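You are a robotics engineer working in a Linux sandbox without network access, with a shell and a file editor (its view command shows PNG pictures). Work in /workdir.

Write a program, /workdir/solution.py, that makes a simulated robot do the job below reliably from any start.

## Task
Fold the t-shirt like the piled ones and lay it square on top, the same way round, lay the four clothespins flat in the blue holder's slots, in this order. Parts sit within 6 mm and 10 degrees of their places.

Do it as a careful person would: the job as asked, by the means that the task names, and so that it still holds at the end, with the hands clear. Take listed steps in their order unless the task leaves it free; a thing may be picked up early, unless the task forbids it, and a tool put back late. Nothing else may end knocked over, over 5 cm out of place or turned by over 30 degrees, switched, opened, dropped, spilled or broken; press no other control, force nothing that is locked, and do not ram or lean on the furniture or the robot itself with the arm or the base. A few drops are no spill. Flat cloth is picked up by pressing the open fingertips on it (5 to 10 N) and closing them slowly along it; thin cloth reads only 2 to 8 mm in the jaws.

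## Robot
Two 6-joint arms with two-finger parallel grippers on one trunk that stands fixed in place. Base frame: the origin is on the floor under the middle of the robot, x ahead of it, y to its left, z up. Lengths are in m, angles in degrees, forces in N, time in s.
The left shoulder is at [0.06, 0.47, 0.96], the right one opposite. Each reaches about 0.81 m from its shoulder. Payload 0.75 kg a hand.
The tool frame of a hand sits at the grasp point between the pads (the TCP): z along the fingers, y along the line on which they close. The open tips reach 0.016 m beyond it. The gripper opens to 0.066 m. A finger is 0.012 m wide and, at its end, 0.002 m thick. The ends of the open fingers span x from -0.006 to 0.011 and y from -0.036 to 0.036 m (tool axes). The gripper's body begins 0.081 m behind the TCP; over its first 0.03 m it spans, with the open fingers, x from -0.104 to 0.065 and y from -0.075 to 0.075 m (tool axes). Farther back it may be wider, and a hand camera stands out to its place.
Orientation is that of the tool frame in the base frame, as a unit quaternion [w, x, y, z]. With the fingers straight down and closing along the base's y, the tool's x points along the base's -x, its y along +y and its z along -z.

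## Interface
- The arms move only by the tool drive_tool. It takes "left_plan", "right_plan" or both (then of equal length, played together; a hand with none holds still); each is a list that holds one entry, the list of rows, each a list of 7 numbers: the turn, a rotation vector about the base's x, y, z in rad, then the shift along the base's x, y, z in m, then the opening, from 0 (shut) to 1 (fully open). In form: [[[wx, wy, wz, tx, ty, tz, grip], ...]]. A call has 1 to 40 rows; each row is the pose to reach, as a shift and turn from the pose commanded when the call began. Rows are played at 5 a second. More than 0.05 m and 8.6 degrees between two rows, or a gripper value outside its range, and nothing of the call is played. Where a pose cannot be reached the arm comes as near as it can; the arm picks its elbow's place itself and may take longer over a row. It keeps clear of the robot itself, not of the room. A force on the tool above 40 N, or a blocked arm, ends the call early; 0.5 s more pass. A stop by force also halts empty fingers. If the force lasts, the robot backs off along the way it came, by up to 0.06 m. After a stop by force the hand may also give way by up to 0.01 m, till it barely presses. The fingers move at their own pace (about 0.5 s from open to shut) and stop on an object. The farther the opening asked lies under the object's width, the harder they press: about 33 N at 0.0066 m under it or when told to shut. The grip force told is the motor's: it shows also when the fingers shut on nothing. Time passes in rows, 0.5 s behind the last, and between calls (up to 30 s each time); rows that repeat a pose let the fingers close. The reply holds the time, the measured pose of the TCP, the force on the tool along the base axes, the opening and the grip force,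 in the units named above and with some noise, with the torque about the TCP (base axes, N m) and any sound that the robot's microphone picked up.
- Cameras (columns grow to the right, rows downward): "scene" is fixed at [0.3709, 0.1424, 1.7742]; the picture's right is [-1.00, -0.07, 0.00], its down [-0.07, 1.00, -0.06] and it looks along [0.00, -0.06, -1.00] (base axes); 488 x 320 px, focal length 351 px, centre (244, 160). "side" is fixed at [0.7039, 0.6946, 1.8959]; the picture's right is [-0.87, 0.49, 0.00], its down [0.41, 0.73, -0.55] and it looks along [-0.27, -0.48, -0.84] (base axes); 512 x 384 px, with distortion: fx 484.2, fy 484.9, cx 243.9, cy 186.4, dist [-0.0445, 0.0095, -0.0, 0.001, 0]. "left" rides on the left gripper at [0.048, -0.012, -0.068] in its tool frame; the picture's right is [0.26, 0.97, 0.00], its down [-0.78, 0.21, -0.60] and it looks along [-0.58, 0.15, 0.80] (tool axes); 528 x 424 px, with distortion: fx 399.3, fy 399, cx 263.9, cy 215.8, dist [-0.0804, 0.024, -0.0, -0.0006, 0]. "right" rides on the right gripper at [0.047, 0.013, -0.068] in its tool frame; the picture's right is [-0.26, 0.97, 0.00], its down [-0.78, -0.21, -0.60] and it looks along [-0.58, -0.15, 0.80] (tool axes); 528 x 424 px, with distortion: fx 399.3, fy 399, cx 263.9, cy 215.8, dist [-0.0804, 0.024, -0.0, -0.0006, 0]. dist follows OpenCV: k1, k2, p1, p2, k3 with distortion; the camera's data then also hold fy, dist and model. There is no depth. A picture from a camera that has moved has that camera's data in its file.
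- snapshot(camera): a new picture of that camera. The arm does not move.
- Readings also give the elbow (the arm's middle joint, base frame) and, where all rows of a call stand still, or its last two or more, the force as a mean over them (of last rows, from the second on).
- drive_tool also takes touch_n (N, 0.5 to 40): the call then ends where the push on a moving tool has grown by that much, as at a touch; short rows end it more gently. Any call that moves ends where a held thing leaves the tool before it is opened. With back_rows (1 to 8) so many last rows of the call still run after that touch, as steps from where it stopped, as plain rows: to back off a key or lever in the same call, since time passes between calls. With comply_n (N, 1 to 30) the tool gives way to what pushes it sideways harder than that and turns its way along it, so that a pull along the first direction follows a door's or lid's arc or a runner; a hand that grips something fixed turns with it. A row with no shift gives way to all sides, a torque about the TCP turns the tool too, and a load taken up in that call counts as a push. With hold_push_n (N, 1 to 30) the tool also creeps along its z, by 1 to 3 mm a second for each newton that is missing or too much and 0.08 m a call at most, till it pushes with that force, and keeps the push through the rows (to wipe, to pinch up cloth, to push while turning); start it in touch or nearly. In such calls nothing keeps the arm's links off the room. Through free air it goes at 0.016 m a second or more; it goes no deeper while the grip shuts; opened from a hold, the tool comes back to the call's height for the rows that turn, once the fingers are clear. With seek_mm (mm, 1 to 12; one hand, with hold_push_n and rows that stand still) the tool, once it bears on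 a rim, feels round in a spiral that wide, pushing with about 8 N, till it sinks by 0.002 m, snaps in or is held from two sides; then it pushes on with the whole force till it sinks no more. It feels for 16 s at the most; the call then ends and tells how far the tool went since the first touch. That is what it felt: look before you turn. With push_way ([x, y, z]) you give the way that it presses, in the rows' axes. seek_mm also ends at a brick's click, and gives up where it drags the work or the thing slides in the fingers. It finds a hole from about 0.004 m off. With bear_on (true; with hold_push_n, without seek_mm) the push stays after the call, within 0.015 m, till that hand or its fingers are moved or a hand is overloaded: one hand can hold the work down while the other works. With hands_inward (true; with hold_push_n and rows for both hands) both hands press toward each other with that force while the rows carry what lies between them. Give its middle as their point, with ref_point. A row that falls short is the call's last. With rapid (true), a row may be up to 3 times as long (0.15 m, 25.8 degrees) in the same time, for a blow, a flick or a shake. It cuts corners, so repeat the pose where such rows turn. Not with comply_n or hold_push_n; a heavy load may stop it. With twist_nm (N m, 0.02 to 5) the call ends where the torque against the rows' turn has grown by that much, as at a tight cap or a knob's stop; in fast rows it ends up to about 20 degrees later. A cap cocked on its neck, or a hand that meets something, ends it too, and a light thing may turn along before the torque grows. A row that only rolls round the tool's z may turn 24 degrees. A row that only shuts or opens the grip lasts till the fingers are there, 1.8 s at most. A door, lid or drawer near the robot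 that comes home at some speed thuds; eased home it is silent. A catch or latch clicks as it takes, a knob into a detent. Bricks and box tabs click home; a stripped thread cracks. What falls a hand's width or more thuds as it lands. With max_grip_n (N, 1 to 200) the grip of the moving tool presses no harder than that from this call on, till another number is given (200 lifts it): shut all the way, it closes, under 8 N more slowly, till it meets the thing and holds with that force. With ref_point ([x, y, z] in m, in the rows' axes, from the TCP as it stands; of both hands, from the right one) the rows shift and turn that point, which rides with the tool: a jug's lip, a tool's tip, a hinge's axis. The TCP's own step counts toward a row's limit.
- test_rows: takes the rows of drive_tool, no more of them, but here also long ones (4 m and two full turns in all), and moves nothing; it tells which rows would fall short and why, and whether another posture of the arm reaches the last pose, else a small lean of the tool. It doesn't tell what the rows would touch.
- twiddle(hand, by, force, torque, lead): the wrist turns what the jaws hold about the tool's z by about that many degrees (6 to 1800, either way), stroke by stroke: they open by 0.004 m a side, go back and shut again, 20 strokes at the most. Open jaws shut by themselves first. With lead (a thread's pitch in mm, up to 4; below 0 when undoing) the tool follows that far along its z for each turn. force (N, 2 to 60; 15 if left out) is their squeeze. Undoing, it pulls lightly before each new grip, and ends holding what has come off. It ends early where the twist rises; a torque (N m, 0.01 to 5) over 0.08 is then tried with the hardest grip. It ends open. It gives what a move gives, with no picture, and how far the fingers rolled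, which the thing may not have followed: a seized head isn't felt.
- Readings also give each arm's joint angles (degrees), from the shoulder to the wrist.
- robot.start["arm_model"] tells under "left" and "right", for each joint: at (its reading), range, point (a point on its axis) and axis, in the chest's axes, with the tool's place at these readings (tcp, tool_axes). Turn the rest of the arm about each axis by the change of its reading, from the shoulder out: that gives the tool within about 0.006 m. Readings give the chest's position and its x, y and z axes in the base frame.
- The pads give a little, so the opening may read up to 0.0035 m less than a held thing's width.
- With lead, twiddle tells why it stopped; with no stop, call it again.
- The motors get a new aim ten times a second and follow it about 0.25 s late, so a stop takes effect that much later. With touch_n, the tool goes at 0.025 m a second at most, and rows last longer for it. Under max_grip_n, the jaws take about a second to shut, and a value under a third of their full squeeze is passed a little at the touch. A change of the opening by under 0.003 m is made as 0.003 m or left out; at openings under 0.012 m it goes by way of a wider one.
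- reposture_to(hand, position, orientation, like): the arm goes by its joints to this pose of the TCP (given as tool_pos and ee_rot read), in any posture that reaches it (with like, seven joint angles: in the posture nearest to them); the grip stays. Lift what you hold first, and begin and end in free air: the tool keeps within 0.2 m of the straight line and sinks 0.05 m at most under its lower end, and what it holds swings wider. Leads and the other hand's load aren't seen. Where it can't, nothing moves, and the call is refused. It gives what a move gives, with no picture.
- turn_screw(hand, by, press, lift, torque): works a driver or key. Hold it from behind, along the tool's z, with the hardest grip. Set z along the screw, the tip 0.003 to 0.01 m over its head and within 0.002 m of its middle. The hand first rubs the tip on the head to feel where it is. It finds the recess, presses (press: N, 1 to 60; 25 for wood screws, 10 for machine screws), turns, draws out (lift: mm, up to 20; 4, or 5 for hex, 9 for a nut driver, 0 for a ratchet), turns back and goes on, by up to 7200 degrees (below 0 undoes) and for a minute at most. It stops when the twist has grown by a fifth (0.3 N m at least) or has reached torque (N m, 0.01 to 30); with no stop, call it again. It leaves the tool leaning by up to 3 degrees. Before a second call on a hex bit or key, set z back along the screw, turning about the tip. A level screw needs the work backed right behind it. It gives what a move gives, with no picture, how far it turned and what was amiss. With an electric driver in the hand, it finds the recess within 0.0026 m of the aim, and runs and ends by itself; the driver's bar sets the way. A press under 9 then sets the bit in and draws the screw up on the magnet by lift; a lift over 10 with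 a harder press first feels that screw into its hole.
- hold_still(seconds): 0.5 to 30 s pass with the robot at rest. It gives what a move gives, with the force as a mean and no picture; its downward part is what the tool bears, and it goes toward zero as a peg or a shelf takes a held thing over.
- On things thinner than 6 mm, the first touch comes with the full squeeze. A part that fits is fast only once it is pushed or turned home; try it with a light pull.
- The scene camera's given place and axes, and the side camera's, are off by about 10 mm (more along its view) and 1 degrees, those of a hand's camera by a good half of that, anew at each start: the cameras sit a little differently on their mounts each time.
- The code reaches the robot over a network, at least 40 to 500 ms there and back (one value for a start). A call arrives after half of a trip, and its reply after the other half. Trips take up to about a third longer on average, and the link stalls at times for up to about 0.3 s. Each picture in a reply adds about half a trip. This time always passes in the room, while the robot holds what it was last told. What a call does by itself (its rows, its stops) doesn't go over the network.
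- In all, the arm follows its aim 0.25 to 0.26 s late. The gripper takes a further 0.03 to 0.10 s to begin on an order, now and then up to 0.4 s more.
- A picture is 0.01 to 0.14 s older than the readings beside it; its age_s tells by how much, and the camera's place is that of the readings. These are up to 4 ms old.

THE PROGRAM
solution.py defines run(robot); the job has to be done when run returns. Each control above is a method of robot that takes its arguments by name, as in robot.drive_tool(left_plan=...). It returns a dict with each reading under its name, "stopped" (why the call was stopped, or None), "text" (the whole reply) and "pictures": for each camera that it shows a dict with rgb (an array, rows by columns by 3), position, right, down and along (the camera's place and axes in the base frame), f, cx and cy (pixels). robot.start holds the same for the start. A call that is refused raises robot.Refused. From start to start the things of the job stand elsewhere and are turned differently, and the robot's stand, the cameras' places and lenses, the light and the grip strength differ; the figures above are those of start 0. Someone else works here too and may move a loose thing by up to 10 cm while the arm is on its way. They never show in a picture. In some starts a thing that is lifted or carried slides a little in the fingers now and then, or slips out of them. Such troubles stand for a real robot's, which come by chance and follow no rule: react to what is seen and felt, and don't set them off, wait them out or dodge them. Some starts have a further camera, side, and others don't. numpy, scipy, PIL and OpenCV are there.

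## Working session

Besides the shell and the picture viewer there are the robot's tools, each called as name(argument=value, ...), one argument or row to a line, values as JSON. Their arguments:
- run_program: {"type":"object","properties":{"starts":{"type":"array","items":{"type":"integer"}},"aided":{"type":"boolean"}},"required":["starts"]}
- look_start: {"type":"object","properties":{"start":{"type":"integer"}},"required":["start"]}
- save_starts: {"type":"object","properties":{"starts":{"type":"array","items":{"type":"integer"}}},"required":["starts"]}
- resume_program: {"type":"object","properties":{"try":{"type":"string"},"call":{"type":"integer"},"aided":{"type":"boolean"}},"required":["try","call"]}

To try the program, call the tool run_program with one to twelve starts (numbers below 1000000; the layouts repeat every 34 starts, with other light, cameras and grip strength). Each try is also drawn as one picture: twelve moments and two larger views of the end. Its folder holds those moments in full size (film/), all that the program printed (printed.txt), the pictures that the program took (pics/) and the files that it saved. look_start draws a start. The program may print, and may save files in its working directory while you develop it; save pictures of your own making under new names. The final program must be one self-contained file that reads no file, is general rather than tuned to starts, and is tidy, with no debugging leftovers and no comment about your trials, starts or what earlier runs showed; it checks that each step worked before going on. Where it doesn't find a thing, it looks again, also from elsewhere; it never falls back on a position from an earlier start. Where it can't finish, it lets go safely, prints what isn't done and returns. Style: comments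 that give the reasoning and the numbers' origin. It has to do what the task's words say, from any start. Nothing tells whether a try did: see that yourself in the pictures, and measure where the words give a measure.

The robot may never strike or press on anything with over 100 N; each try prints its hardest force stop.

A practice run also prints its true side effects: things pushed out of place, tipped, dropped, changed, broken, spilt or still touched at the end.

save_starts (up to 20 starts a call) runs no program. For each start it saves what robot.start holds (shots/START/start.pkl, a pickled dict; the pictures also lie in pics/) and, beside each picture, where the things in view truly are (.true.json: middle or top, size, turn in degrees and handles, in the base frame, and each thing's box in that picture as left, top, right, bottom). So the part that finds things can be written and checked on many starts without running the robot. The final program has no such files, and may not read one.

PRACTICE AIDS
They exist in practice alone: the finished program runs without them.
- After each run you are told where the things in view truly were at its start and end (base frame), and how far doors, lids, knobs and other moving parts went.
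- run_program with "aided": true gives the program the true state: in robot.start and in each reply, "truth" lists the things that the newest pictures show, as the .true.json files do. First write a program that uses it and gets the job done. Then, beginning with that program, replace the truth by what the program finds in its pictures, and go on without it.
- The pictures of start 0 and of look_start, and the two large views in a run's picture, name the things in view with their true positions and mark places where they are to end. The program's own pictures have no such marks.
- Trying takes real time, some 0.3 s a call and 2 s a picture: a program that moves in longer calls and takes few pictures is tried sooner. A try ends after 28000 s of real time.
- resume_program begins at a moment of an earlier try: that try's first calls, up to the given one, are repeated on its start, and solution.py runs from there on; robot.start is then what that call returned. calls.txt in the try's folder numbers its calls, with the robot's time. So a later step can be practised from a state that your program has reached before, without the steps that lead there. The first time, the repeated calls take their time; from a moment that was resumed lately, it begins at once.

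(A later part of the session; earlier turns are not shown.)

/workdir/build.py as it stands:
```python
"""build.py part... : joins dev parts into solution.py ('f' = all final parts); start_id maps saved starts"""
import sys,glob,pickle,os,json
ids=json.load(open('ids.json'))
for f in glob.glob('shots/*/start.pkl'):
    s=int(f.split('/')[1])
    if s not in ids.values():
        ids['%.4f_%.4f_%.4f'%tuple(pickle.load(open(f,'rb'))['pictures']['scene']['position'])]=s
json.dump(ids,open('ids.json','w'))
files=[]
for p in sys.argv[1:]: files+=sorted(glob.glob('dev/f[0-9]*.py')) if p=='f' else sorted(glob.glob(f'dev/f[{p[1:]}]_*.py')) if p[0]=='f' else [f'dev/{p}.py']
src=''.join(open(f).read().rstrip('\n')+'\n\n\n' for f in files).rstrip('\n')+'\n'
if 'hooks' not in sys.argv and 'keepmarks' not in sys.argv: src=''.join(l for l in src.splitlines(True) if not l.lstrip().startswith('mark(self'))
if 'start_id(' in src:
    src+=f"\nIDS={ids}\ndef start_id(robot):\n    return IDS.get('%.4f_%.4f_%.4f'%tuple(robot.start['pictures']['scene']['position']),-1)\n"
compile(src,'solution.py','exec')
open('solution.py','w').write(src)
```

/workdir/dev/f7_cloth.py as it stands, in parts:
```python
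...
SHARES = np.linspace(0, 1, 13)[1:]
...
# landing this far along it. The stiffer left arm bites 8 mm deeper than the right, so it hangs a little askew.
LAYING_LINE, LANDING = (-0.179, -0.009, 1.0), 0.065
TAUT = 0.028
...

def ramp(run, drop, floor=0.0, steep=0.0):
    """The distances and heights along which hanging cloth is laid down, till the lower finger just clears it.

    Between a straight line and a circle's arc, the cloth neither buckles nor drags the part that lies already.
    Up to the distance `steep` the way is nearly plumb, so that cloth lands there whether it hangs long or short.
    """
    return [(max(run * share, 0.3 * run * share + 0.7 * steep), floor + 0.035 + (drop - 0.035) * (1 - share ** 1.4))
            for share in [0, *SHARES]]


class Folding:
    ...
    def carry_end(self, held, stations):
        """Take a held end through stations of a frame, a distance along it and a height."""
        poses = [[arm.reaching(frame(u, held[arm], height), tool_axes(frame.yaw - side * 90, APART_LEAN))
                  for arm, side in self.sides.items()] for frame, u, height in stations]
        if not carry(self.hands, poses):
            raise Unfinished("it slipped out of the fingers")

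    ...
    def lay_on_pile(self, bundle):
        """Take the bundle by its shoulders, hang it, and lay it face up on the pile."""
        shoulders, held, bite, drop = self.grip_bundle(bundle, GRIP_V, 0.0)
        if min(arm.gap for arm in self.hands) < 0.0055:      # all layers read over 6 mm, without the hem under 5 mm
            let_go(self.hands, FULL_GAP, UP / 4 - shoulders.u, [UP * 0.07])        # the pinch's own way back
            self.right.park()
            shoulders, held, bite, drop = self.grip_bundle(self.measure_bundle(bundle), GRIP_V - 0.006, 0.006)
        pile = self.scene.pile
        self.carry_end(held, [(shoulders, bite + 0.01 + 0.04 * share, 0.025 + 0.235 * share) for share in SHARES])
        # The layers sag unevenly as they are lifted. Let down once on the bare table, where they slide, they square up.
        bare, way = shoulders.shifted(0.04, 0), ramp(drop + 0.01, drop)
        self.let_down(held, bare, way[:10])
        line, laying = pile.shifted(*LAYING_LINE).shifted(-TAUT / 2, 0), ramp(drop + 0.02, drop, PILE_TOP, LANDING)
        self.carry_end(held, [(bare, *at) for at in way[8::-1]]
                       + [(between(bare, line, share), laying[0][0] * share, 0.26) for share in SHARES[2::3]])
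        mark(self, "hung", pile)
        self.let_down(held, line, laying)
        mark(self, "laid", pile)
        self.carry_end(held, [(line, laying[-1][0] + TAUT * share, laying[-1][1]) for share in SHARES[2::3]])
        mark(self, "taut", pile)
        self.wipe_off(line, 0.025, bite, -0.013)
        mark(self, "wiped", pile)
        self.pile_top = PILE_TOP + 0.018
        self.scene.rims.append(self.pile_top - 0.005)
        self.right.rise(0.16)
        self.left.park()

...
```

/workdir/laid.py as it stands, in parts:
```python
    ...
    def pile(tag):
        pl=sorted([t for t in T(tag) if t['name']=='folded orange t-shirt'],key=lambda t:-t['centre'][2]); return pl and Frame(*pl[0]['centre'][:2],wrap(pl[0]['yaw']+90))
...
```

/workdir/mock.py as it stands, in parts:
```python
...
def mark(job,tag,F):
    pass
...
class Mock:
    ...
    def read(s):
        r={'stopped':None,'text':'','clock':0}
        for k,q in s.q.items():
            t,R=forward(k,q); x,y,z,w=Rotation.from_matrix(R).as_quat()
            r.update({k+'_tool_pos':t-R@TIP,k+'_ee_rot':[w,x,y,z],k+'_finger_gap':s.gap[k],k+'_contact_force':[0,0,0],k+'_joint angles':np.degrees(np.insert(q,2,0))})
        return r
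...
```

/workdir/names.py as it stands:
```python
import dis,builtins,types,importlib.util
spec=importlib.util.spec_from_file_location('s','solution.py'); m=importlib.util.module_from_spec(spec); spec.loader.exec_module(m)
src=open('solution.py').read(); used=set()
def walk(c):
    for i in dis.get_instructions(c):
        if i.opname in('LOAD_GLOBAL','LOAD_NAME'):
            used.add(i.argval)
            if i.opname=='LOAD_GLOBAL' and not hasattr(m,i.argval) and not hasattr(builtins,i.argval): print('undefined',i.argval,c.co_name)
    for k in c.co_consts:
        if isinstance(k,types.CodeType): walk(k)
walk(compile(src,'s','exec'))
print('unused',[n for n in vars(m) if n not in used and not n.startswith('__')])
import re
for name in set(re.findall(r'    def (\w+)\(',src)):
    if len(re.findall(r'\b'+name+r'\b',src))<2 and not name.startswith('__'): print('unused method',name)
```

```bash
cd /workdir && cat dev/f3_arm.py
```

```text
# ---------------------------------------------------------------- arms

# Both arms, from robot.start["arm_model"]: the shoulder turns and pitches, the elbow
# pitches, the wrist rolls, pitches and rolls. The rolls of the left arm are mirrored.
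SHOULDER = {"left": np.array([0.06, 0.47, 0.96]), "right": np.array([0.06, -0.47, 0.96])}
MIRROR = {"left": -1.0, "right": 1.0}
UPPER_ARM, FOREARM, HAND = np.array([0.06, 0.0, 0.3]), 0.3, 0.2
SHOULDER_STOP, ROLL_STOP = np.radians([70, 175])
# By test_rows, the gripper's body (0.09 behind the fingertips) meets the trunk if its middle comes nearer than this x.
TRUNK = 0.24


def forward(side, q):
    """Fingertip and tool axes at six joint angles."""
    m = MIRROR[side]
    upper = about_z(m * q[0]) @ about_y(q[1])
    fore = upper @ about_y(q[2])
    R = fore @ about_z(m * q[3]) @ about_y(q[4]) @ about_z(m * q[5])
    return SHOULDER[side] + upper @ UPPER_ARM + fore[:, 2] * FOREARM + R @ (TIP + HAND * UP), R


def inverse(side, tip, R, near):
    """Joint angles for a pose, with the elbow up and the wrist's two rolls close to those of `near`."""
    m = MIRROR[side]
    wrist = tip - R @ (TIP + HAND * UP) - SHOULDER[side]
    swing, out = np.arctan2(wrist[1], wrist[0]), np.hypot(wrist[0], wrist[1])
    a, b, crook = np.linalg.norm(UPPER_ARM), FOREARM, np.arctan2(UPPER_ARM[0], UPPER_ARM[2])
    bend = np.arccos(np.clip((wrist @ wrist - a * a - b * b) / (2 * a * b), -1, 1))
    pitch = np.arctan2(out, wrist[2]) - np.arctan2(b * np.sin(bend), a + b * np.cos(bend)) - crook
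    W = (about_z(swing) @ about_y(pitch + bend + crook) @ about_z(m * near[3])).T @ R
    # With the wrist straight to within a few degrees the pose says nothing of the forearm's roll: it stays.
    x, y = W[:2, 2]
    roll = np.arctan2(2 * x * y, x * x - y * y + max(0.06 ** 2 - x * x - y * y, 0)) / 2
    W = about_z(roll).T @ W
    nod = np.arctan2(W[0, 2], W[2, 2])
    W = about_y(nod).T @ W
    last = near[5] + wrap(m * np.arctan2(W[1, 0], W[0, 0]) - near[5], 2 * np.pi)
    return np.array([m * swing, pitch, bend + crook, near[3] + m * roll, nod, last])


# Friction makes each joint stop short of its command by about this much, in the way it last moved.
DEAD_BAND = np.radians([0.35, 0.58, 0.42, 0.22, 0.22, 0.35])
ROW_STEP, ROW_TURN = 0.036, 6.5        # leaves room under drive_tool's 0.05 m and 8.6 degrees for the above


class Arm:
    """One arm, moved in true fingertip poses: its joints' errors and friction are allowed for."""

    def __init__(self, robot, side, reading):
        self.robot, self.side = robot, side
        self.reading = reading         # the newest readings, shared by both arms
        self.grip = float(np.clip(self.gap / FULL_GAP, 0, 1))
        self.offsets = np.zeros(6)     # true minus read joint angles
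        self.shift = np.zeros(3)       # true minus told place of the shoulder
        self.slack = np.zeros(6)       # how far each joint's command is ahead of the joint
        self.mount = None              # the hand camera's place and axes in the tool frame, once calibrated

    @property
    def gap(self):
        return self.reading[self.side + "_finger_gap"]

    @property
    def force(self):
        return np.array(self.reading[self.side + "_contact_force"])

    def read_pose(self):
        w, x, y, z = self.reading[self.side + "_ee_rot"]
        R = Rotation.from_quat([x, y, z, w]).as_matrix()
        return np.array(self.reading[self.side + "_tool_pos"]) + R @ TIP, R

    @property
    def joints(self):
        told = np.radians(self.reading[self.side + "_joint angles"])[[0, 1, 3, 4, 5, 6]]
        return inverse(self.side, *self.read_pose(), told)      # finer than the told angles

    def pose_at(self, q):
        """The true pose at read joint angles."""
        tip, R = forward(self.side, q + self.offsets)
        return tip + self.shift, R

    def joints_at(self, tip, R, near):
        return inverse(self.side, tip - self.shift, R, near + self.offsets) - self.offsets

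    @property
    def tip(self):
        return self.pose_at(self.joints)[0]

    @property
    def axes(self):
        return self.pose_at(self.joints)[1]

    def away(self, point):
        """The heading from the shoulder to a point."""
        return heading_of(point - SHOULDER[self.side])

    def distance(self, point):
        return apart(point, SHOULDER[self.side])

    def easy_yaw(self, point, yaw):
        """Of `yaw` and its opposite, the one that keeps the last joint far from its stops."""
        return self.away(point) + wrap(yaw - self.away(point), 180)

    def spare(self, tip, R):
        """How far a pose is from the arm's limits: the full stretch, low down the shoulder's stop, and the trunk."""
        wrist = tip - R @ (TIP + HAND * UP) - SHOULDER[self.side] - self.shift
        out, height = np.hypot(wrist[..., 0], wrist[..., 1]), wrist[..., 2]
        elbow = about_y(SHOULDER_STOP + self.offsets[1]) @ UPPER_ARM
        low = elbow[0] + np.sqrt(np.maximum(FOREARM ** 2 - (height - elbow[2]) ** 2, 0)) - 0.004 - out
        high = np.linalg.norm(UPPER_ARM) + FOREARM - 0.008 - np.hypot(out, height)
        return np.minimum(np.where(height < 0.09, low, high), tip[..., 0] - 0.09 * R[0, 2] - TRUNK)

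    def first_reachable(self, poses, margin=0.015):
        """The first of some poses with this much to spare, else the one with the most."""
        return max(poses, key=lambda pose: min(self.spare(*pose), margin))

    def reaching(self, tip, R):
        """This pose, its fingers swung as little as it takes toward the slant that reaches farthest out, or in."""
        farthest = tipped(64, self.away(tip) if tip[0] > TRUNK + 0.06 or self.distance(tip) > 0.58 else 180) @ -UP
        axis = np.cross(R[:, 2], farthest)
        swing = axis / max(np.linalg.norm(axis), 1e-9) * np.arctan2(np.linalg.norm(axis), R[:, 2] @ farthest)
        return self.first_reachable([(tip, turn(swing * share) @ R) for share in np.linspace(0, 1, 65)], 0.012)

    def rows_for(self, poses, grips):
        """drive_tool's rows for true poses; the joint commands and slack at their end; where each joint last turned."""
        q, slack, rows = self.joints, self.slack, []
        tip0, R0 = forward(self.side, q + slack)
        last, last_R, turned_at = tip0 - R0 @ TIP, R0, q
        for pose, opening in zip(poses, grips):
            goal = self.joints_at(*pose, q)
            ahead = np.where(abs(goal - q) > np.radians(0.04), np.sign(goal - q) * DEAD_BAND, slack)
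            turned_at = np.where(ahead * slack <= 0, q, turned_at)
            q, slack = goal, ahead
            tip, R = forward(self.side, q + slack)
            # Where friction or a joint's stop asks for more than one row may do, later rows catch up.
            step, swing = tip - R @ TIP - last, rotvec(R @ last_R.T)
            last = last + step * min(1, 0.048 / max(np.linalg.norm(step), 1e-9))
            last_R = turn(swing * min(1, np.radians(8.3) / max(np.linalg.norm(swing), 1e-9))) @ last_R
            rows.append([*rotvec(last_R @ R0.T), *(last - tip0 + R0 @ TIP), opening])
        return rows, (q + slack, slack, turned_at)

    def note_slack(self, command, slack, turned_at):
        """A joint that has clearly moved on trails by its whole dead band; any other by what is left over."""
        moving = (self.joints - turned_at) * np.sign(slack) > np.radians(0.3)
        self.slack = np.where(moving, slack, np.clip(command - self.joints, -DEAD_BAND, DEAD_BAND))

    def send(self, rows, **options):
        return play({self: rows}, **options)

    def move(self, way, grip=None, pace=1.0, **options):
        return move({self: way}, grip, pace, **options)

    def set_gap(self, gap, **options):
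        """Open or shut the jaws where they are. A call may end early as cloth shifts in them, so it is repeated."""
        for _ in range(3):
            if self.send([[0] * 6 + [min(gap / FULL_GAP, 1)]] * 2, **options):
                break

    def lower(self, tip, R, heights):
        """Down to these heights over a pose, a call each: every step takes out the last one's error without a
        joint having to turn back. False if the hand meets something: it then trails and pushes."""
        for height in heights:
            self.move([(tip + UP * height, R)])
            if self.tip[2] > tip[2] + height + 0.005 and self.force[2] > 7:
                return False
        return True

    def travel(self, tip, R, grip=None):
        """Through free air by the joints, which keeps the wrist's rolls off their stops, and not lower than need be."""
        # Of the wrist's two postures, the one that nods forward leads on to far and high poses without a half turn.
        postures = [self.joints_at(tip, R, np.radians([0, 0, 0, roll, 0, 0])) for roll in (0, 50, -50)]
        start, goal = self.joints, max(postures, key=lambda q: q[4] > 0 and abs(q[5]) < ROLL_STOP)
        way, floor = [], min(self.tip[2], tip[2])
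        for share in np.linspace(0, 1, int(np.degrees(abs(goal - start)).max() / 12) + 2)[1:]:
            point, axes = self.pose_at(start + (goal - start) * share)
            way.append((np.r_[point[:2], max(point[2], floor)], axes))
        return self.move(way, grip)

    def rise(self, height):
        """Straight up to at least this height over the table."""
        tip = np.r_[self.tip[:2], TABLE + height]
        if tip[2] > self.tip[2] + 0.005:
            self.move([self.reaching(tip, self.axes)])

    def park(self):
        """Out of the other arm's way and of the cameras' view."""
        self.rise(0.14)
        self.travel(SHOULDER[self.side] + [0.26, -0.02 * MIRROR[self.side], 0.06], tool_axes(0), 1.0)

    def look(self):
        """A new picture from the hand camera, placed where the camera truly is."""
        self.reading.update(self.robot.snapshot(camera=self.side))
        picture = Picture(self.reading["pictures"][self.side])
        tip, R = self.read_pose()
        picture.side, picture.joints, picture.gap = self.side, self.joints, self.gap
        picture.given_mount = R.T @ (picture.place - tip) + TIP, R.T @ picture.axes
        if self.mount:
            picture.place, picture.axes = self.camera_at(picture.joints)
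            picture.hidden = finger_mask(picture, self.mount, self.gap)
        return picture

    def camera_at(self, q):
        tip, R = self.pose_at(q)
        return tip + R @ (self.mount[0] - TIP), R @ self.mount[1]

    def view(self, spot, distance, yaw, lean=-15, grip=1.0):
        """A picture that shows a spot from this distance, in the part that the open fingers leave free.

        The spot lies 25 degrees off the fingers' way, so a lean of -25 looks straight down.
        """
        camera = self.mount[0] - TIP if self.mount else np.array([0.045, 0.012 * MIRROR[self.side], -0.084])
        sight = [0.006, 0, 0] - camera                         # between the fingertips, just short of them
        if self.mount:                 # where they sit high in the picture, lower: 140 rows stay above the spot
            _, down, along = self.mount[1].T
            sight += down * max(-0.19 * sight @ along - sight @ down, 0)
        sight = camera + sight * distance / np.linalg.norm(sight)
        choice = [tipped(more, self.away(spot)) @ tool_axes(yaw, lean) for more in sorted(range(-30, 61, 2), key=abs)]
        self.travel(*self.first_reachable([(spot - R @ sight, R) for R in choice], 0.02), grip)
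        return self.look()


def play(plans, **options):
    """Play each arm's rows of turn, shift and opening together. True if they ran to their end."""
    lead = next(iter(plans))
    lead.reading.update(lead.robot.drive_tool(
        **{arm.side + "_plan": [np.array(rows, float).tolist()] for arm, rows in plans.items()}, **options))
    for arm, rows in plans.items():
        arm.grip = float(rows[-1][6])
        if lead.reading["stopped"]:
            arm.slack = np.zeros(6)    # a stop sets the command to where the tool got
    return not lead.reading["stopped"]


def move(ways, grip=None, pace=1.0, **options):
    """Take arms through poses (tip, axes) in step and in straight lines; the opening goes evenly to `grip`."""
    poses = {arm: [(arm.tip, arm.axes)] for arm in ways}
    for goals in zip(*ways.values()):
        legs = [(arm, *poses[arm][-1], *goal) for arm, goal in zip(ways, goals)]
        n = 1
        for _, tip0, R0, tip, R in legs:
            swing = np.linalg.norm(rotvec(R @ R0.T))
            rows = max((np.linalg.norm(tip - tip0) + TIP[2] * swing) / ROW_STEP, np.degrees(swing) / ROW_TURN)
            n = max(n, int(rows / pace) + 1)
        for arm, tip0, R0, tip, R in legs:
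            poses[arm] += [(tip0 + (tip - tip0) * k / n, blend(R0, R, k / n)) for k in range(1, n + 1)]
    count = len(next(iter(poses.values())))
    grips = {arm: np.linspace(arm.grip, arm.grip if grip is None else grip, count) for arm in ways}
    for first in range(1, count, 40):
        plans = {arm: arm.rows_for(poses[arm][first:first + 40], grips[arm][first:]) for arm in ways}
        if not play({arm: rows for arm, (rows, _) in plans.items()}, **options):
            return False
        for arm, (_, end) in plans.items():
            arm.note_slack(*end)
    return True
```

```bash
cd /workdir && cp old/dev047/f7_cloth.py dev/f7_cloth.py && python3 - <<'E'
p='dev/f7_cloth.py'; s=open(p).read()
old=s[s.index("LAYING_LINE, LANDING ="):s.index("def ramp(")]
new='''LAYING_LINE, LANDING = (-0.197, -0.008, 1.0), 0.065
# The top layer is on the inside of the bend while it is laid, and stays slack by about the bundle's thickness.
# A level pull of that length takes this up. A longer one would drag the pile.
TAUT = 0.026
LAY_REACH = 0.737                      # from a shoulder to the pile's far corners, with the fingers leaning out


'''
s=s.replace(old,new)
s=s.replace("""        mark(self, "laid", pile)
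""","""        mark(self, "laid", pile)
        self.carry_end(held, [(line, laying[-1][0] + TAUT * share, laying[-1][1]) for share in SHARES[2::3]])
        mark(self, "taut", pile)
""")
open(p,'w').write(s)
E
python3 build.py f && python3 names.py; diff solution.py old/final047.py; awk 'length>120' solution.py | wc -l; cp solution.py old/final049.py; (FULL=1 timeout 200 python3 mock.py 3 7 30 2>&1 | tail -4)
```

```text
unused ['run']
1024,1028c1024,1025
< LAYING_LINE, LANDING = (-0.197, -0.008, 1.0), 0.065
< # The top layer is on the inside of the bend while it is laid, and stays slack by about the bundle's thickness.
< # A level pull of that length takes this up. A longer one would drag the pile.
< TAUT = 0.026
< LAY_REACH = 0.737                      # from a shoulder to the pile's far corners, with the fingers leaning out
---
> LAYING_LINE, LANDING = (-0.179, -0.009, 1.0), 0.065
> LAY_REACH = 0.745                      # from a shoulder to the pile's far corners, with the fingers leaning out
1310d1306
<         self.carry_end(held, [(line, laying[-1][0] + TAUT * share, laying[-1][1]) for share in SHARES[2::3]])
0
3 parked 1 in [] y 0.16 ['r', 118, 9, 'r', 'r', 'r', 'r'] 385 87 2155 {'C:lJ6': 111, 'T:lJ6': 111}
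7 parked 2 in [] y 0.16 ['r', 'r', 223, 9, 'r', 'r', 'r', 'r'] 417 99 2412 {'T:lJ6': 110}
30 parked 1 in [] y 0.16 ['r', 105, 10, 'r', 'r', 'r', 'r'] 378 85 2148 {'C:rnear': -253, 'S:rJ6': 123, 'T:lJ6': 111, 'P:rnear': -236}
```

run_program(
  starts=[5008,5009,5010,5011,5012,5013,5014,5015,5016,5017,5018,5019],
)

```text
start 5008: the program ran to its end; ended at 651 s after 395 calls; force stops 0; side effects: none; picture: runs/049_start5008/film.png
truly, at the start (base frame, m): orange t-shirt middle [0.51, 0.231, 0.742], its own corners (two of the hem, then the upper outer ends) [[0.274, 0.07, 0.742], [0.283, 0.403, 0.742], [0.632, 0.48, 0.743], [0.618, -0.024, 0.743]], the middle of its top edge [0.713, 0.226, 0.742], 100% lying open; blue holder middle [0.278, -0.307, 0.746], turned -85.0 degrees; clothespin middle [0.244, -0.088, 0.748], turned 73.0 degrees; clothespin middle [0.291, -0.169, 0.748], turned -90.0 degrees; clothespin middle [0.39, -0.088, 0.748], turned -34.0 degrees; clothespin middle [0.373, -0.224, 0.748], turned -102.0 degrees; folded orange t-shirt middle [0.584, -0.192, 0.771], turned -73.0 degrees; folded orange t-shirt middle [0.593, -0.18, 0.75], turned -76.0 degrees
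truly, at the end (base frame, m): orange t-shirt middle [0.565, -0.187, 0.795], its own corners (two of the hem, then the upper outer ends) [[0.664, -0.128, 0.79], [0.666, -0.182, 0.794], [0.564, -0.128, 0.795], [0.578, -0.236, 0.795]], the middle of its top edge [0.663, -0.172, 0.789], 26% lying open; blue holder middle [0.279, -0.307, 0.746], turned -85.0 degrees; clothespin middle [0.28, -0.32, 0.754], turned 5.0 degrees; clothespin middle [0.278, -0.289, 0.754], turned -176.0 degrees; clothespin middle [0.282, -0.353, 0.754], turned 5.0 degrees; clothespin middle [0.274, -0.256, 0.754], turned -175.0 degrees; mustard pot middle [0.297, 0.579, 0.757], turned 90.0 degrees; salt pot middle [0.332, 0.634, 0.768], turned 90.0 degrees; pepper pot middle [0.257, 0.634, 0.768], turned 90.0 degrees; egg spoon middle [0.295, 0.685, 0.748], turned -88.0 degrees; breakfast tray middle [0.497, 0.783, 0.751], turned -90.0 degrees

start 5009: the program ran to its end; ended at 704 s after 426 calls; force stops 0; side effects: none; picture: runs/049_start5009/film.png
truly, at the start (base frame, m): orange t-shirt middle [0.577, 0.305, 0.742], its own corners (two of the hem, then the upper outer ends) [[0.345, 0.139, 0.742], [0.346, 0.472, 0.742], [0.692, 0.557, 0.743], [0.691, 0.053, 0.743]], the middle of its top edge [0.78, 0.305, 0.742], 100% lying open; blue holder middle [0.427, -0.281, 0.746], turned -177.0 degrees; clothespin middle [0.351, -0.06, 0.748], turned -63.0 degrees; clothespin middle [0.374, -0.164, 0.748], turned -98.0 degrees; clothespin middle [0.502, -0.017, 0.748], turned 35.0 degrees; clothespin middle [0.446, -0.098, 0.748], turned -7.0 degrees
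truly, at the end (base frame, m): orange t-shirt middle [0.662, -0.178, 0.794], its own corners (two of the hem, then the upper outer ends) [[0.779, -0.16, 0.798], [0.74, -0.246, 0.796], [0.684, -0.133, 0.803], [0.656, -0.235, 0.791]], the middle of its top edge [0.757, -0.203, 0.787], 26% lying open; blue holder middle [0.426, -0.283, 0.746], turned -177.0 degrees; clothespin middle [0.442, -0.282, 0.754], turned -87.0 degrees; clothespin middle [0.377, -0.284, 0.754], turned -87.0 degrees; clothespin middle [0.476, -0.279, 0.754], turned 92.0 degrees; clothespin middle [0.411, -0.284, 0.754], turned 92.0 degrees; mustard pot middle [0.397, 0.629, 0.757], turned 90.0 degrees; pepper pot middle [0.357, 0.684, 0.768], turned 90.0 degrees; salt pot middle [0.432, 0.684, 0.768], turned 90.0 degrees; egg spoon middle [0.394, 0.736, 0.748], turned -88.0 degrees; egg spoon middle [0.394, 0.784, 0.748], turned -92.0 degrees

start 5010: the program ran to its end; ended at 686 s after 442 calls; force stops 0; side effects: none; picture: runs/049_start5010/film.png
truly, at the start (base frame, m): orange t-shirt middle [0.534, 0.217, 0.742], its own corners (two of the hem, then the upper outer ends) [[0.306, 0.047, 0.742], [0.3, 0.379, 0.742], [0.645, 0.471, 0.743], [0.653, -0.033, 0.743]], the middle of its top edge [0.737, 0.221, 0.742], 100% lying open; blue holder middle [0.361, -0.315, 0.746], turned -164.0 degrees; clothespin middle [0.279, -0.071, 0.748], turned 82.0 degrees; clothespin middle [0.326, -0.051, 0.748], turned -90.0 degrees; clothespin middle [0.407, -0.035, 0.748], turned 102.0 degrees; clothespin middle [0.358, -0.17, 0.748], turned -82.0 degrees; folded orange t-shirt middle [0.627, -0.218, 0.771], turned -80.0 degrees; folded orange t-shirt middle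 [0.638, -0.206, 0.75], turned -82.0 degrees
truly, at the end (base frame, m): orange t-shirt middle [0.607, -0.213, 0.794], its own corners (two of the hem, then the upper outer ends) [[0.698, -0.137, 0.803], [0.705, -0.264, 0.8], [0.609, -0.158, 0.799], [0.62, -0.268, 0.791]], the middle of its top edge [0.703, -0.197, 0.787], 26% lying open; blue holder middle [0.362, -0.315, 0.746], turned -165.0 degrees; clothespin middle [0.379, -0.311, 0.754], turned 105.0 degrees; clothespin middle [0.409, -0.302, 0.754], turned -75.0 degrees; clothespin middle [0.347, -0.317, 0.754], turned 104.0 degrees; clothespin middle [0.316, -0.327, 0.754], turned -73.0 degrees; mustard pot middle [0.347, 0.579, 0.757], turned 90.0 degrees; pepper pot middle [0.307, 0.634, 0.768], turned 90.0 degrees; salt pot middle [0.382, 0.634, 0.768], turned 90.0 degrees; egg spoon middle [0.345, 0.685, 0.748], turned -88.0 degrees; egg spoon middle [0.345, 0.734, 0.748], turned -92.0 degrees; egg cup middle [0.309, 0.797, 0.758], turned 90.0 degrees; egg cup middle [0.381, 0.797, 0.758], turned 90.0 degrees; breakfast tray middle [0.547, 0.783, 0.751], turned -90.0 degrees

start 5011: the program ran to its end; ended at 868 s after 570 calls; force stops 0; side effects: none; picture: runs/049_start5011/film.png
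truly, at the start (base frame, m): orange t-shirt middle [0.523, 0.341, 0.742], its own corners (two of the hem, then the upper outer ends) [[0.304, 0.158, 0.742], [0.28, 0.49, 0.742], [0.619, 0.601, 0.743], [0.656, 0.097, 0.743]], the middle of its top edge [0.725, 0.356, 0.742], 100% lying open; blue holder middle [0.387, -0.207, 0.746], turned -80.0 degrees; clothespin middle [0.309, -0.103, 0.748], turned 175.0 degrees; clothespin middle [0.34, -0.002, 0.748], turned -93.0 degrees; clothespin middle [0.39, -0.031, 0.748], turned 102.0 degrees; clothespin middle [0.412, 0.081, 0.748], turned 58.0 degrees; folded orange t-shirt middle [0.621, -0.102, 0.771], turned -95.0 degrees; folded orange t-shirt middle [0.631, -0.104, 0.75], turned -98.0 degrees
truly, at the end (base frame, m): orange t-shirt middle [0.611, -0.088, 0.796], its own corners (two of the hem, then the upper outer ends) [[0.714, -0.073, 0.791], [0.697, -0.147, 0.796], [0.632, -0.033, 0.809], [0.627, -0.142, 0.793]], the middle of its top edge [0.707, -0.106, 0.789], 24% lying open; blue holder middle [0.388, -0.207, 0.746], turned -81.0 degrees; clothespin middle [0.38, -0.161, 0.754], turned -169.0 degrees; clothespin middle [0.386, -0.191, 0.754], turned -170.0 degrees; clothespin middle [0.391, -0.223, 0.754], turned 8.0 degrees; clothespin middle [0.396, -0.254, 0.754], turned -170.0 degrees; mustard pot middle [0.347, 0.679, 0.757], turned 90.0 degrees; pepper pot middle [0.307, 0.734, 0.768], turned 90.0 degrees; salt pot middle [0.382, 0.734, 0.768], turned 90.0 degrees; egg spoon middle [0.344, 0.786, 0.748], turned -88.0 degrees; egg spoon middle [0.344, 0.834, 0.748], turned -92.0 degrees

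start 5012: the program ran to its end; ended at 795 s after 461 calls; force stops 0; side effects: none; picture: runs/049_start5012/film.png
truly, at the start (base frame, m): orange t-shirt middle [0.564, 0.273, 0.742], its own corners (two of the hem, then the upper outer ends) [[0.327, 0.114, 0.742], [0.338, 0.446, 0.742], [0.687, 0.521, 0.743], [0.671, 0.017, 0.743]], the middle of its top edge [0.767, 0.266, 0.742], 100% lying open; blue holder middle [0.413, -0.246, 0.746], turned -123.0 degrees; clothespin middle [0.351, -0.078, 0.748], turned 95.0 degrees; clothespin middle [0.399, -0.09, 0.748], turned -83.0 degrees; clothespin middle [0.445, -0.081, 0.748], turned 91.0 degrees; clothespin middle [0.537, 0.023, 0.748], turned -107.0 degrees; folded orange t-shirt middle [0.653, -0.186, 0.771], turned -95.0 degrees; folded orange t-shirt middle [0.663, -0.188, 0.75], turned -98.0 degrees
truly, at the end (base frame, m): orange t-shirt middle [0.634, -0.182, 0.795], its own corners (two of the hem, then the upper outer ends) [[0.733, -0.15, 0.804], [0.739, -0.212, 0.793], [0.638, -0.122, 0.796], [0.603, -0.228, 0.808]], the middle of its top edge [0.724, -0.203, 0.792], 26% lying open; blue holder middle [0.415, -0.245, 0.746], turned -124.0 degrees; clothespin middle [0.424, -0.233, 0.754], turned -33.0 degrees; clothespin middle [0.406, -0.258, 0.754], turned 145.0 degrees; clothespin middle [0.387, -0.285, 0.754], turned -34.0 degrees; clothespin middle [0.443, -0.206, 0.754], turned -33.0 degrees

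start 5013: the program ran to its end; ended at 1078 s after 508 calls; force stops 0; side effects: ps holder on the floor; ps pin2 on the floor; ps pin3 on the floor; picture: runs/049_start5013/film.png
truly, at the start (base frame, m): orange t-shirt middle [0.549, 0.295, 0.742], its own corners (two of the hem, then the upper outer ends) [[0.315, 0.132, 0.742], [0.32, 0.465, 0.742], [0.667, 0.546, 0.743], [0.66, 0.041, 0.743]], the middle of its top edge [0.752, 0.292, 0.742], 100% lying open; blue holder middle [0.437, -0.204, 0.746], turned -100.0 degrees; clothespin middle [0.342, 0.063, 0.748], turned 102.0 degrees; clothespin middle [0.394, -0.045, 0.748], turned 105.0 degrees; clothespin middle [0.437, -0.048, 0.748], turned 88.0 degrees; clothespin middle [0.527, 0.018, 0.748], turned -104.0 degrees; folded orange t-shirt middle [0.699, -0.095, 0.771], turned -96.0 degrees; folded orange t-shirt middle [0.709, -0.098, 0.75], turned -99.0 degrees
truly, at the end (base frame, m): orange t-shirt middle [0.68, -0.082, 0.794], its own corners (two of the hem, then the upper outer ends) [[0.78, -0.031, 0.803], [0.777, -0.112, 0.793], [0.684, -0.035, 0.798], [0.679, -0.137, 0.792]], the middle of its top edge [0.772, -0.086, 0.794], 27% lying open; blue holder middle [0.387, 0.111, 0.006], turned 123.0 degrees; clothespin middle [0.555, -0.234, 0.748], turned 0.0 degrees; clothespin middle [0.394, -0.045, 0.748], turned 105.0 degrees; clothespin middle [0.209, -0.261, 0.007], turned -25.0 degrees; clothespin middle [0.135, -0.739, 0.007], turned 121.0 degrees; mustard pot middle [0.397, 0.679, 0.757], turned 90.0 degrees; pepper pot middle [0.357, 0.734, 0.768], turned 90.0 degrees; salt pot middle [0.432, 0.734, 0.768], turned 90.0 degrees; egg spoon middle [0.395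, 0.785, 0.748], turned -88.0 degrees
The clothespins are not done: the holder was not found

start 5014: the program ran to its end; ended at 845 s after 471 calls; force stops 0; side effects: none; picture: runs/049_start5014/film.png
truly, at the start (base frame, m): orange t-shirt middle [0.532, 0.34, 0.742], its own corners (two of the hem, then the upper outer ends) [[0.302, 0.172, 0.742], [0.299, 0.505, 0.742], [0.645, 0.593, 0.743], [0.648, 0.089, 0.743]], the middle of its top edge [0.735, 0.341, 0.742], 100% lying open; blue holder middle [0.349, -0.208, 0.746], turned 76.0 degrees; clothespin middle [0.285, 0.013, 0.748], turned 81.0 degrees; clothespin middle [0.345, -0.058, 0.748], turned -108.0 degrees; clothespin middle [0.405, -0.022, 0.748], turned 86.0 degrees; clothespin middle [0.425, 0.083, 0.748], turned 146.0 degrees; folded orange t-shirt middle [0.623, -0.157, 0.771], turned -80.0 degrees; folded orange t-shirt middle [0.634, -0.145, 0.75], turned -83.0 degrees
truly, at the end (base frame, m): orange t-shirt middle [0.611, -0.151, 0.794], its own corners (two of the hem, then the upper outer ends) [[0.713, -0.114, 0.793], [0.714, -0.17, 0.796], [0.607, -0.094, 0.795], [0.638, -0.206, 0.791]], the middle of its top edge [0.708, -0.136, 0.793], 25% lying open; blue holder middle [0.349, -0.21, 0.746], turned 76.0 degrees; clothespin middle [0.345, -0.229, 0.754], turned -15.0 degrees; clothespin middle [0.361, -0.165, 0.754], turned 166.0 degrees; clothespin middle [0.353, -0.196, 0.754], turned -14.0 degrees; clothespin middle [0.339, -0.257, 0.754], turned 165.0 degrees; mustard pot middle [0.347, 0.679, 0.757], turned 90.0 degrees; pepper pot middle [0.307, 0.734, 0.768], turned 90.0 degrees; salt pot middle [0.382, 0.734, 0.768], turned 90.0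 degrees; egg spoon middle [0.345, 0.834, 0.748], turned -92.0 degrees

start 5015: the program ran to its end; ended at 599 s after 358 calls; force stops 1, the hardest at 40 N; side effects: none; picture: runs/049_start5015/film.png
truly, at the start (base frame, m): orange t-shirt middle [0.495, 0.208, 0.742], its own corners (two of the hem, then the upper outer ends) [[0.277, 0.025, 0.742], [0.251, 0.357, 0.742], [0.59, 0.469, 0.743], [0.629, -0.034, 0.743]], the middle of its top edge [0.697, 0.224, 0.742], 100% lying open; blue holder middle [0.289, -0.309, 0.746], turned -82.0 degrees; clothespin middle [0.324, -0.051, 0.748], turned 109.0 degrees; clothespin middle [0.254, -0.03, 0.748], turned -71.0 degrees; clothespin middle [0.256, -0.148, 0.748], turned 64.0 degrees; clothespin middle [0.391, -0.198, 0.748], turned -75.0 degrees; folded orange t-shirt middle [0.63, -0.215, 0.771], turned -70.0 degrees; folded orange t-shirt middle [0.639, -0.206, 0.75], turned -72.0 degrees
truly, at the end (base frame, m): orange t-shirt middle [0.614, -0.221, 0.792], its own corners (two of the hem, then the upper outer ends) [[0.71, -0.164, 0.791], [0.723, -0.218, 0.797], [0.601, -0.163, 0.795], [0.631, -0.275, 0.792]], the middle of its top edge [0.706, -0.184, 0.788], 27% lying open; blue holder middle [0.289, -0.309, 0.746], turned -82.0 degrees; clothespin middle [0.29, -0.326, 0.754], turned 7.0 degrees; clothespin middle [0.296, -0.358, 0.754], turned -173.0 degrees; clothespin middle [0.288, -0.292, 0.754], turned 8.0 degrees; clothespin middle [0.283, -0.261, 0.754], turned -172.0 degrees; mustard pot middle [0.297, 0.579, 0.757], turned 90.0 degrees; salt pot middle [0.332, 0.634, 0.768], turned 90.0 degrees; pepper pot middle [0.257, 0.634, 0.768], turned 90.0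 degrees; breakfast tray middle [0.497, 0.783, 0.751], turned -90.0 degrees

start 5016: the program ran to its end; ended at 679 s after 405 calls; force stops 0; side effects: none; picture: runs/049_start5016/film.png
truly, at the start (base frame, m): orange t-shirt middle [0.47, 0.326, 0.742], its own corners (two of the hem, then the upper outer ends) [[0.23, 0.172, 0.742], [0.248, 0.505, 0.742], [0.599, 0.571, 0.743], [0.571, 0.067, 0.743]], the middle of its top edge [0.673, 0.314, 0.742], 100% lying open; blue holder middle [0.283, -0.195, 0.746], turned -92.0 degrees; clothespin middle [0.401, -0.199, 0.748], turned -113.0 degrees; clothespin middle [0.281, 0.02, 0.748], turned -68.0 degrees; clothespin middle [0.348, -0.022, 0.748], turned 95.0 degrees; clothespin middle [0.399, 0.018, 0.748], turned -74.0 degrees; folded orange t-shirt middle [0.584, -0.099, 0.771], turned -115.0 degrees; folded orange t-shirt middle [0.593, -0.094, 0.75], turned -117.0 degrees
truly, at the end (base frame, m): orange t-shirt middle [0.578, -0.077, 0.793], its own corners (two of the hem, then the upper outer ends) [[0.687, -0.11, 0.801], [0.618, -0.17, 0.796], [0.625, -0.031, 0.796], [0.572, -0.122, 0.791]], the middle of its top edge [0.663, -0.124, 0.789], 28% lying open; blue holder middle [0.284, -0.195, 0.746], turned -91.0 degrees; clothespin middle [0.288, -0.147, 0.754], turned 178.0 degrees; clothespin middle [0.284, -0.177, 0.754], turned 179.0 degrees; clothespin middle [0.286, -0.212, 0.754], turned -1.0 degrees; clothespin middle [0.282, -0.243, 0.754], turned 179.0 degrees; mustard pot middle [0.297, 0.679, 0.757], turned 90.0 degrees; salt pot middle [0.332, 0.734, 0.768], turned 90.0 degrees; pepper pot middle [0.257, 0.734, 0.768], turned 90.0 degrees; egg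 spoon middle [0.295, 0.785, 0.748], turned -88.0 degrees; egg spoon middle [0.295, 0.834, 0.748], turned -92.0 degrees

start 5017: the program ran to its end; ended at 665 s after 423 calls; force stops 0; side effects: none; picture: runs/049_start5017/film.png
truly, at the start (base frame, m): orange t-shirt middle [0.6, 0.253, 0.742], its own corners (two of the hem, then the upper outer ends) [[0.363, 0.094, 0.742], [0.374, 0.427, 0.742], [0.723, 0.501, 0.743], [0.707, -0.003, 0.743]], the middle of its top edge [0.803, 0.246, 0.742], 100% lying open; blue holder middle [0.422, -0.239, 0.746], turned 174.0 degrees; clothespin middle [0.353, -0.036, 0.748], turned 87.0 degrees; clothespin middle [0.393, -0.117, 0.748], turned -94.0 degrees; clothespin middle [0.451, -0.062, 0.748], turned 97.0 degrees; clothespin middle [0.524, 0.023, 0.748], turned -106.0 degrees
truly, at the end (base frame, m): orange t-shirt middle [0.669, -0.173, 0.795], its own corners (two of the hem, then the upper outer ends) [[0.738, -0.082, 0.806], [0.778, -0.148, 0.798], [0.645, -0.119, 0.798], [0.699, -0.218, 0.792]], the middle of its top edge [0.752, -0.13, 0.787], 26% lying open; blue holder middle [0.422, -0.239, 0.746], turned 174.0 degrees; clothespin middle [0.44, -0.238, 0.754], turned 84.0 degrees; clothespin middle [0.406, -0.238, 0.754], turned -96.0 degrees; clothespin middle [0.375, -0.233, 0.754], turned 84.0 degrees; clothespin middle [0.471, -0.244, 0.754], turned 83.0 degrees

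start 5018: the program ran to its end; ended at 626 s after 403 calls; force stops 0; side effects: none; picture: runs/049_start5018/film.png
truly, at the start (base frame, m): orange t-shirt middle [0.504, 0.249, 0.742], its own corners (two of the hem, then the upper outer ends) [[0.267, 0.09, 0.742], [0.279, 0.423, 0.742], [0.628, 0.497, 0.743], [0.61, -0.007, 0.743]], the middle of its top edge [0.707, 0.242, 0.742], 100% lying open; blue holder middle [0.377, -0.292, 0.746], turned 170.0 degrees; clothespin middle [0.29, -0.132, 0.748], turned 73.0 degrees; clothespin middle [0.353, -0.052, 0.748], turned -90.0 degrees; clothespin middle [0.439, -0.036, 0.748], turned -56.0 degrees; clothespin middle [0.533, -0.085, 0.748], turned 155.0 degrees; folded orange t-shirt middle [0.587, -0.249, 0.771], turned -89.0 degrees; folded orange t-shirt middle [0.597, -0.245, 0.75], turned -91.0 degrees
truly, at the end (base frame, m): orange t-shirt middle [0.573, -0.244, 0.793], its own corners (two of the hem, then the upper outer ends) [[0.686, -0.224, 0.792], [0.67, -0.293, 0.797], [0.581, -0.189, 0.795], [0.574, -0.297, 0.791]], the middle of its top edge [0.67, -0.249, 0.787], 27% lying open; blue holder middle [0.377, -0.292, 0.746], turned 170.0 degrees; clothespin middle [0.329, -0.285, 0.754], turned 80.0 degrees; clothespin middle [0.394, -0.295, 0.754], turned -99.0 degrees; clothespin middle [0.426, -0.303, 0.754], turned -100.0 degrees; clothespin middle [0.364, -0.29, 0.754], turned -99.0 degrees; mustard pot middle [0.347, 0.579, 0.757], turned 90.0 degrees; folded orange t-shirt middle [0.591, -0.246, 0.771], turned -90.0 degrees

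start 5019: the program ran to its end; ended at 638 s after 423 calls; force stops 0; side effects: none; picture: runs/049_start5019/film.png
truly, at the start (base frame, m): orange t-shirt middle [0.518, 0.301, 0.742], its own corners (two of the hem, then the upper outer ends) [[0.287, 0.134, 0.742], [0.287, 0.467, 0.742], [0.633, 0.553, 0.743], [0.633, 0.048, 0.743]], the middle of its top edge [0.721, 0.301, 0.742], 100% lying open; blue holder middle [0.367, -0.195, 0.746], turned 74.0 degrees; clothespin middle [0.377, 0.065, 0.748], turned 108.0 degrees; clothespin middle [0.307, -0.052, 0.748], turned -87.0 degrees; clothespin middle [0.533, 0.001, 0.748], turned 165.0 degrees; clothespin middle [0.475, -0.085, 0.748], turned -86.0 degrees; folded orange t-shirt middle [0.641, -0.164, 0.771], turned -89.0 degrees; folded orange t-shirt middle [0.651, -0.16, 0.75], turned -92.0 degrees
truly, at the end (base frame, m): orange t-shirt middle [0.627, -0.163, 0.795], its own corners (two of the hem, then the upper outer ends) [[0.735, -0.141, 0.792], [0.721, -0.192, 0.791], [0.629, -0.108, 0.795], [0.657, -0.218, 0.791]], the middle of its top edge [0.728, -0.164, 0.791], 25% lying open; blue holder middle [0.367, -0.195, 0.746], turned 74.0 degrees; clothespin middle [0.362, -0.21, 0.754], turned -16.0 degrees; clothespin middle [0.371, -0.181, 0.754], turned 164.0 degrees; clothespin middle [0.38, -0.15, 0.754], turned 162.0 degrees; clothespin middle [0.353, -0.241, 0.754], turned 165.0 degrees; mustard pot middle [0.347, 0.679, 0.757], turned 90.0 degrees; pepper pot middle [0.307, 0.734, 0.768], turned 90.0 degrees; salt pot middle [0.382, 0.734, 0.768], turned 90.0 degrees; egg spoon middle [0.345, 0.785, 0.748], turned -88.0 degrees; egg spoon middle [0.345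, 0.834, 0.748], turned -92.0 degrees
```

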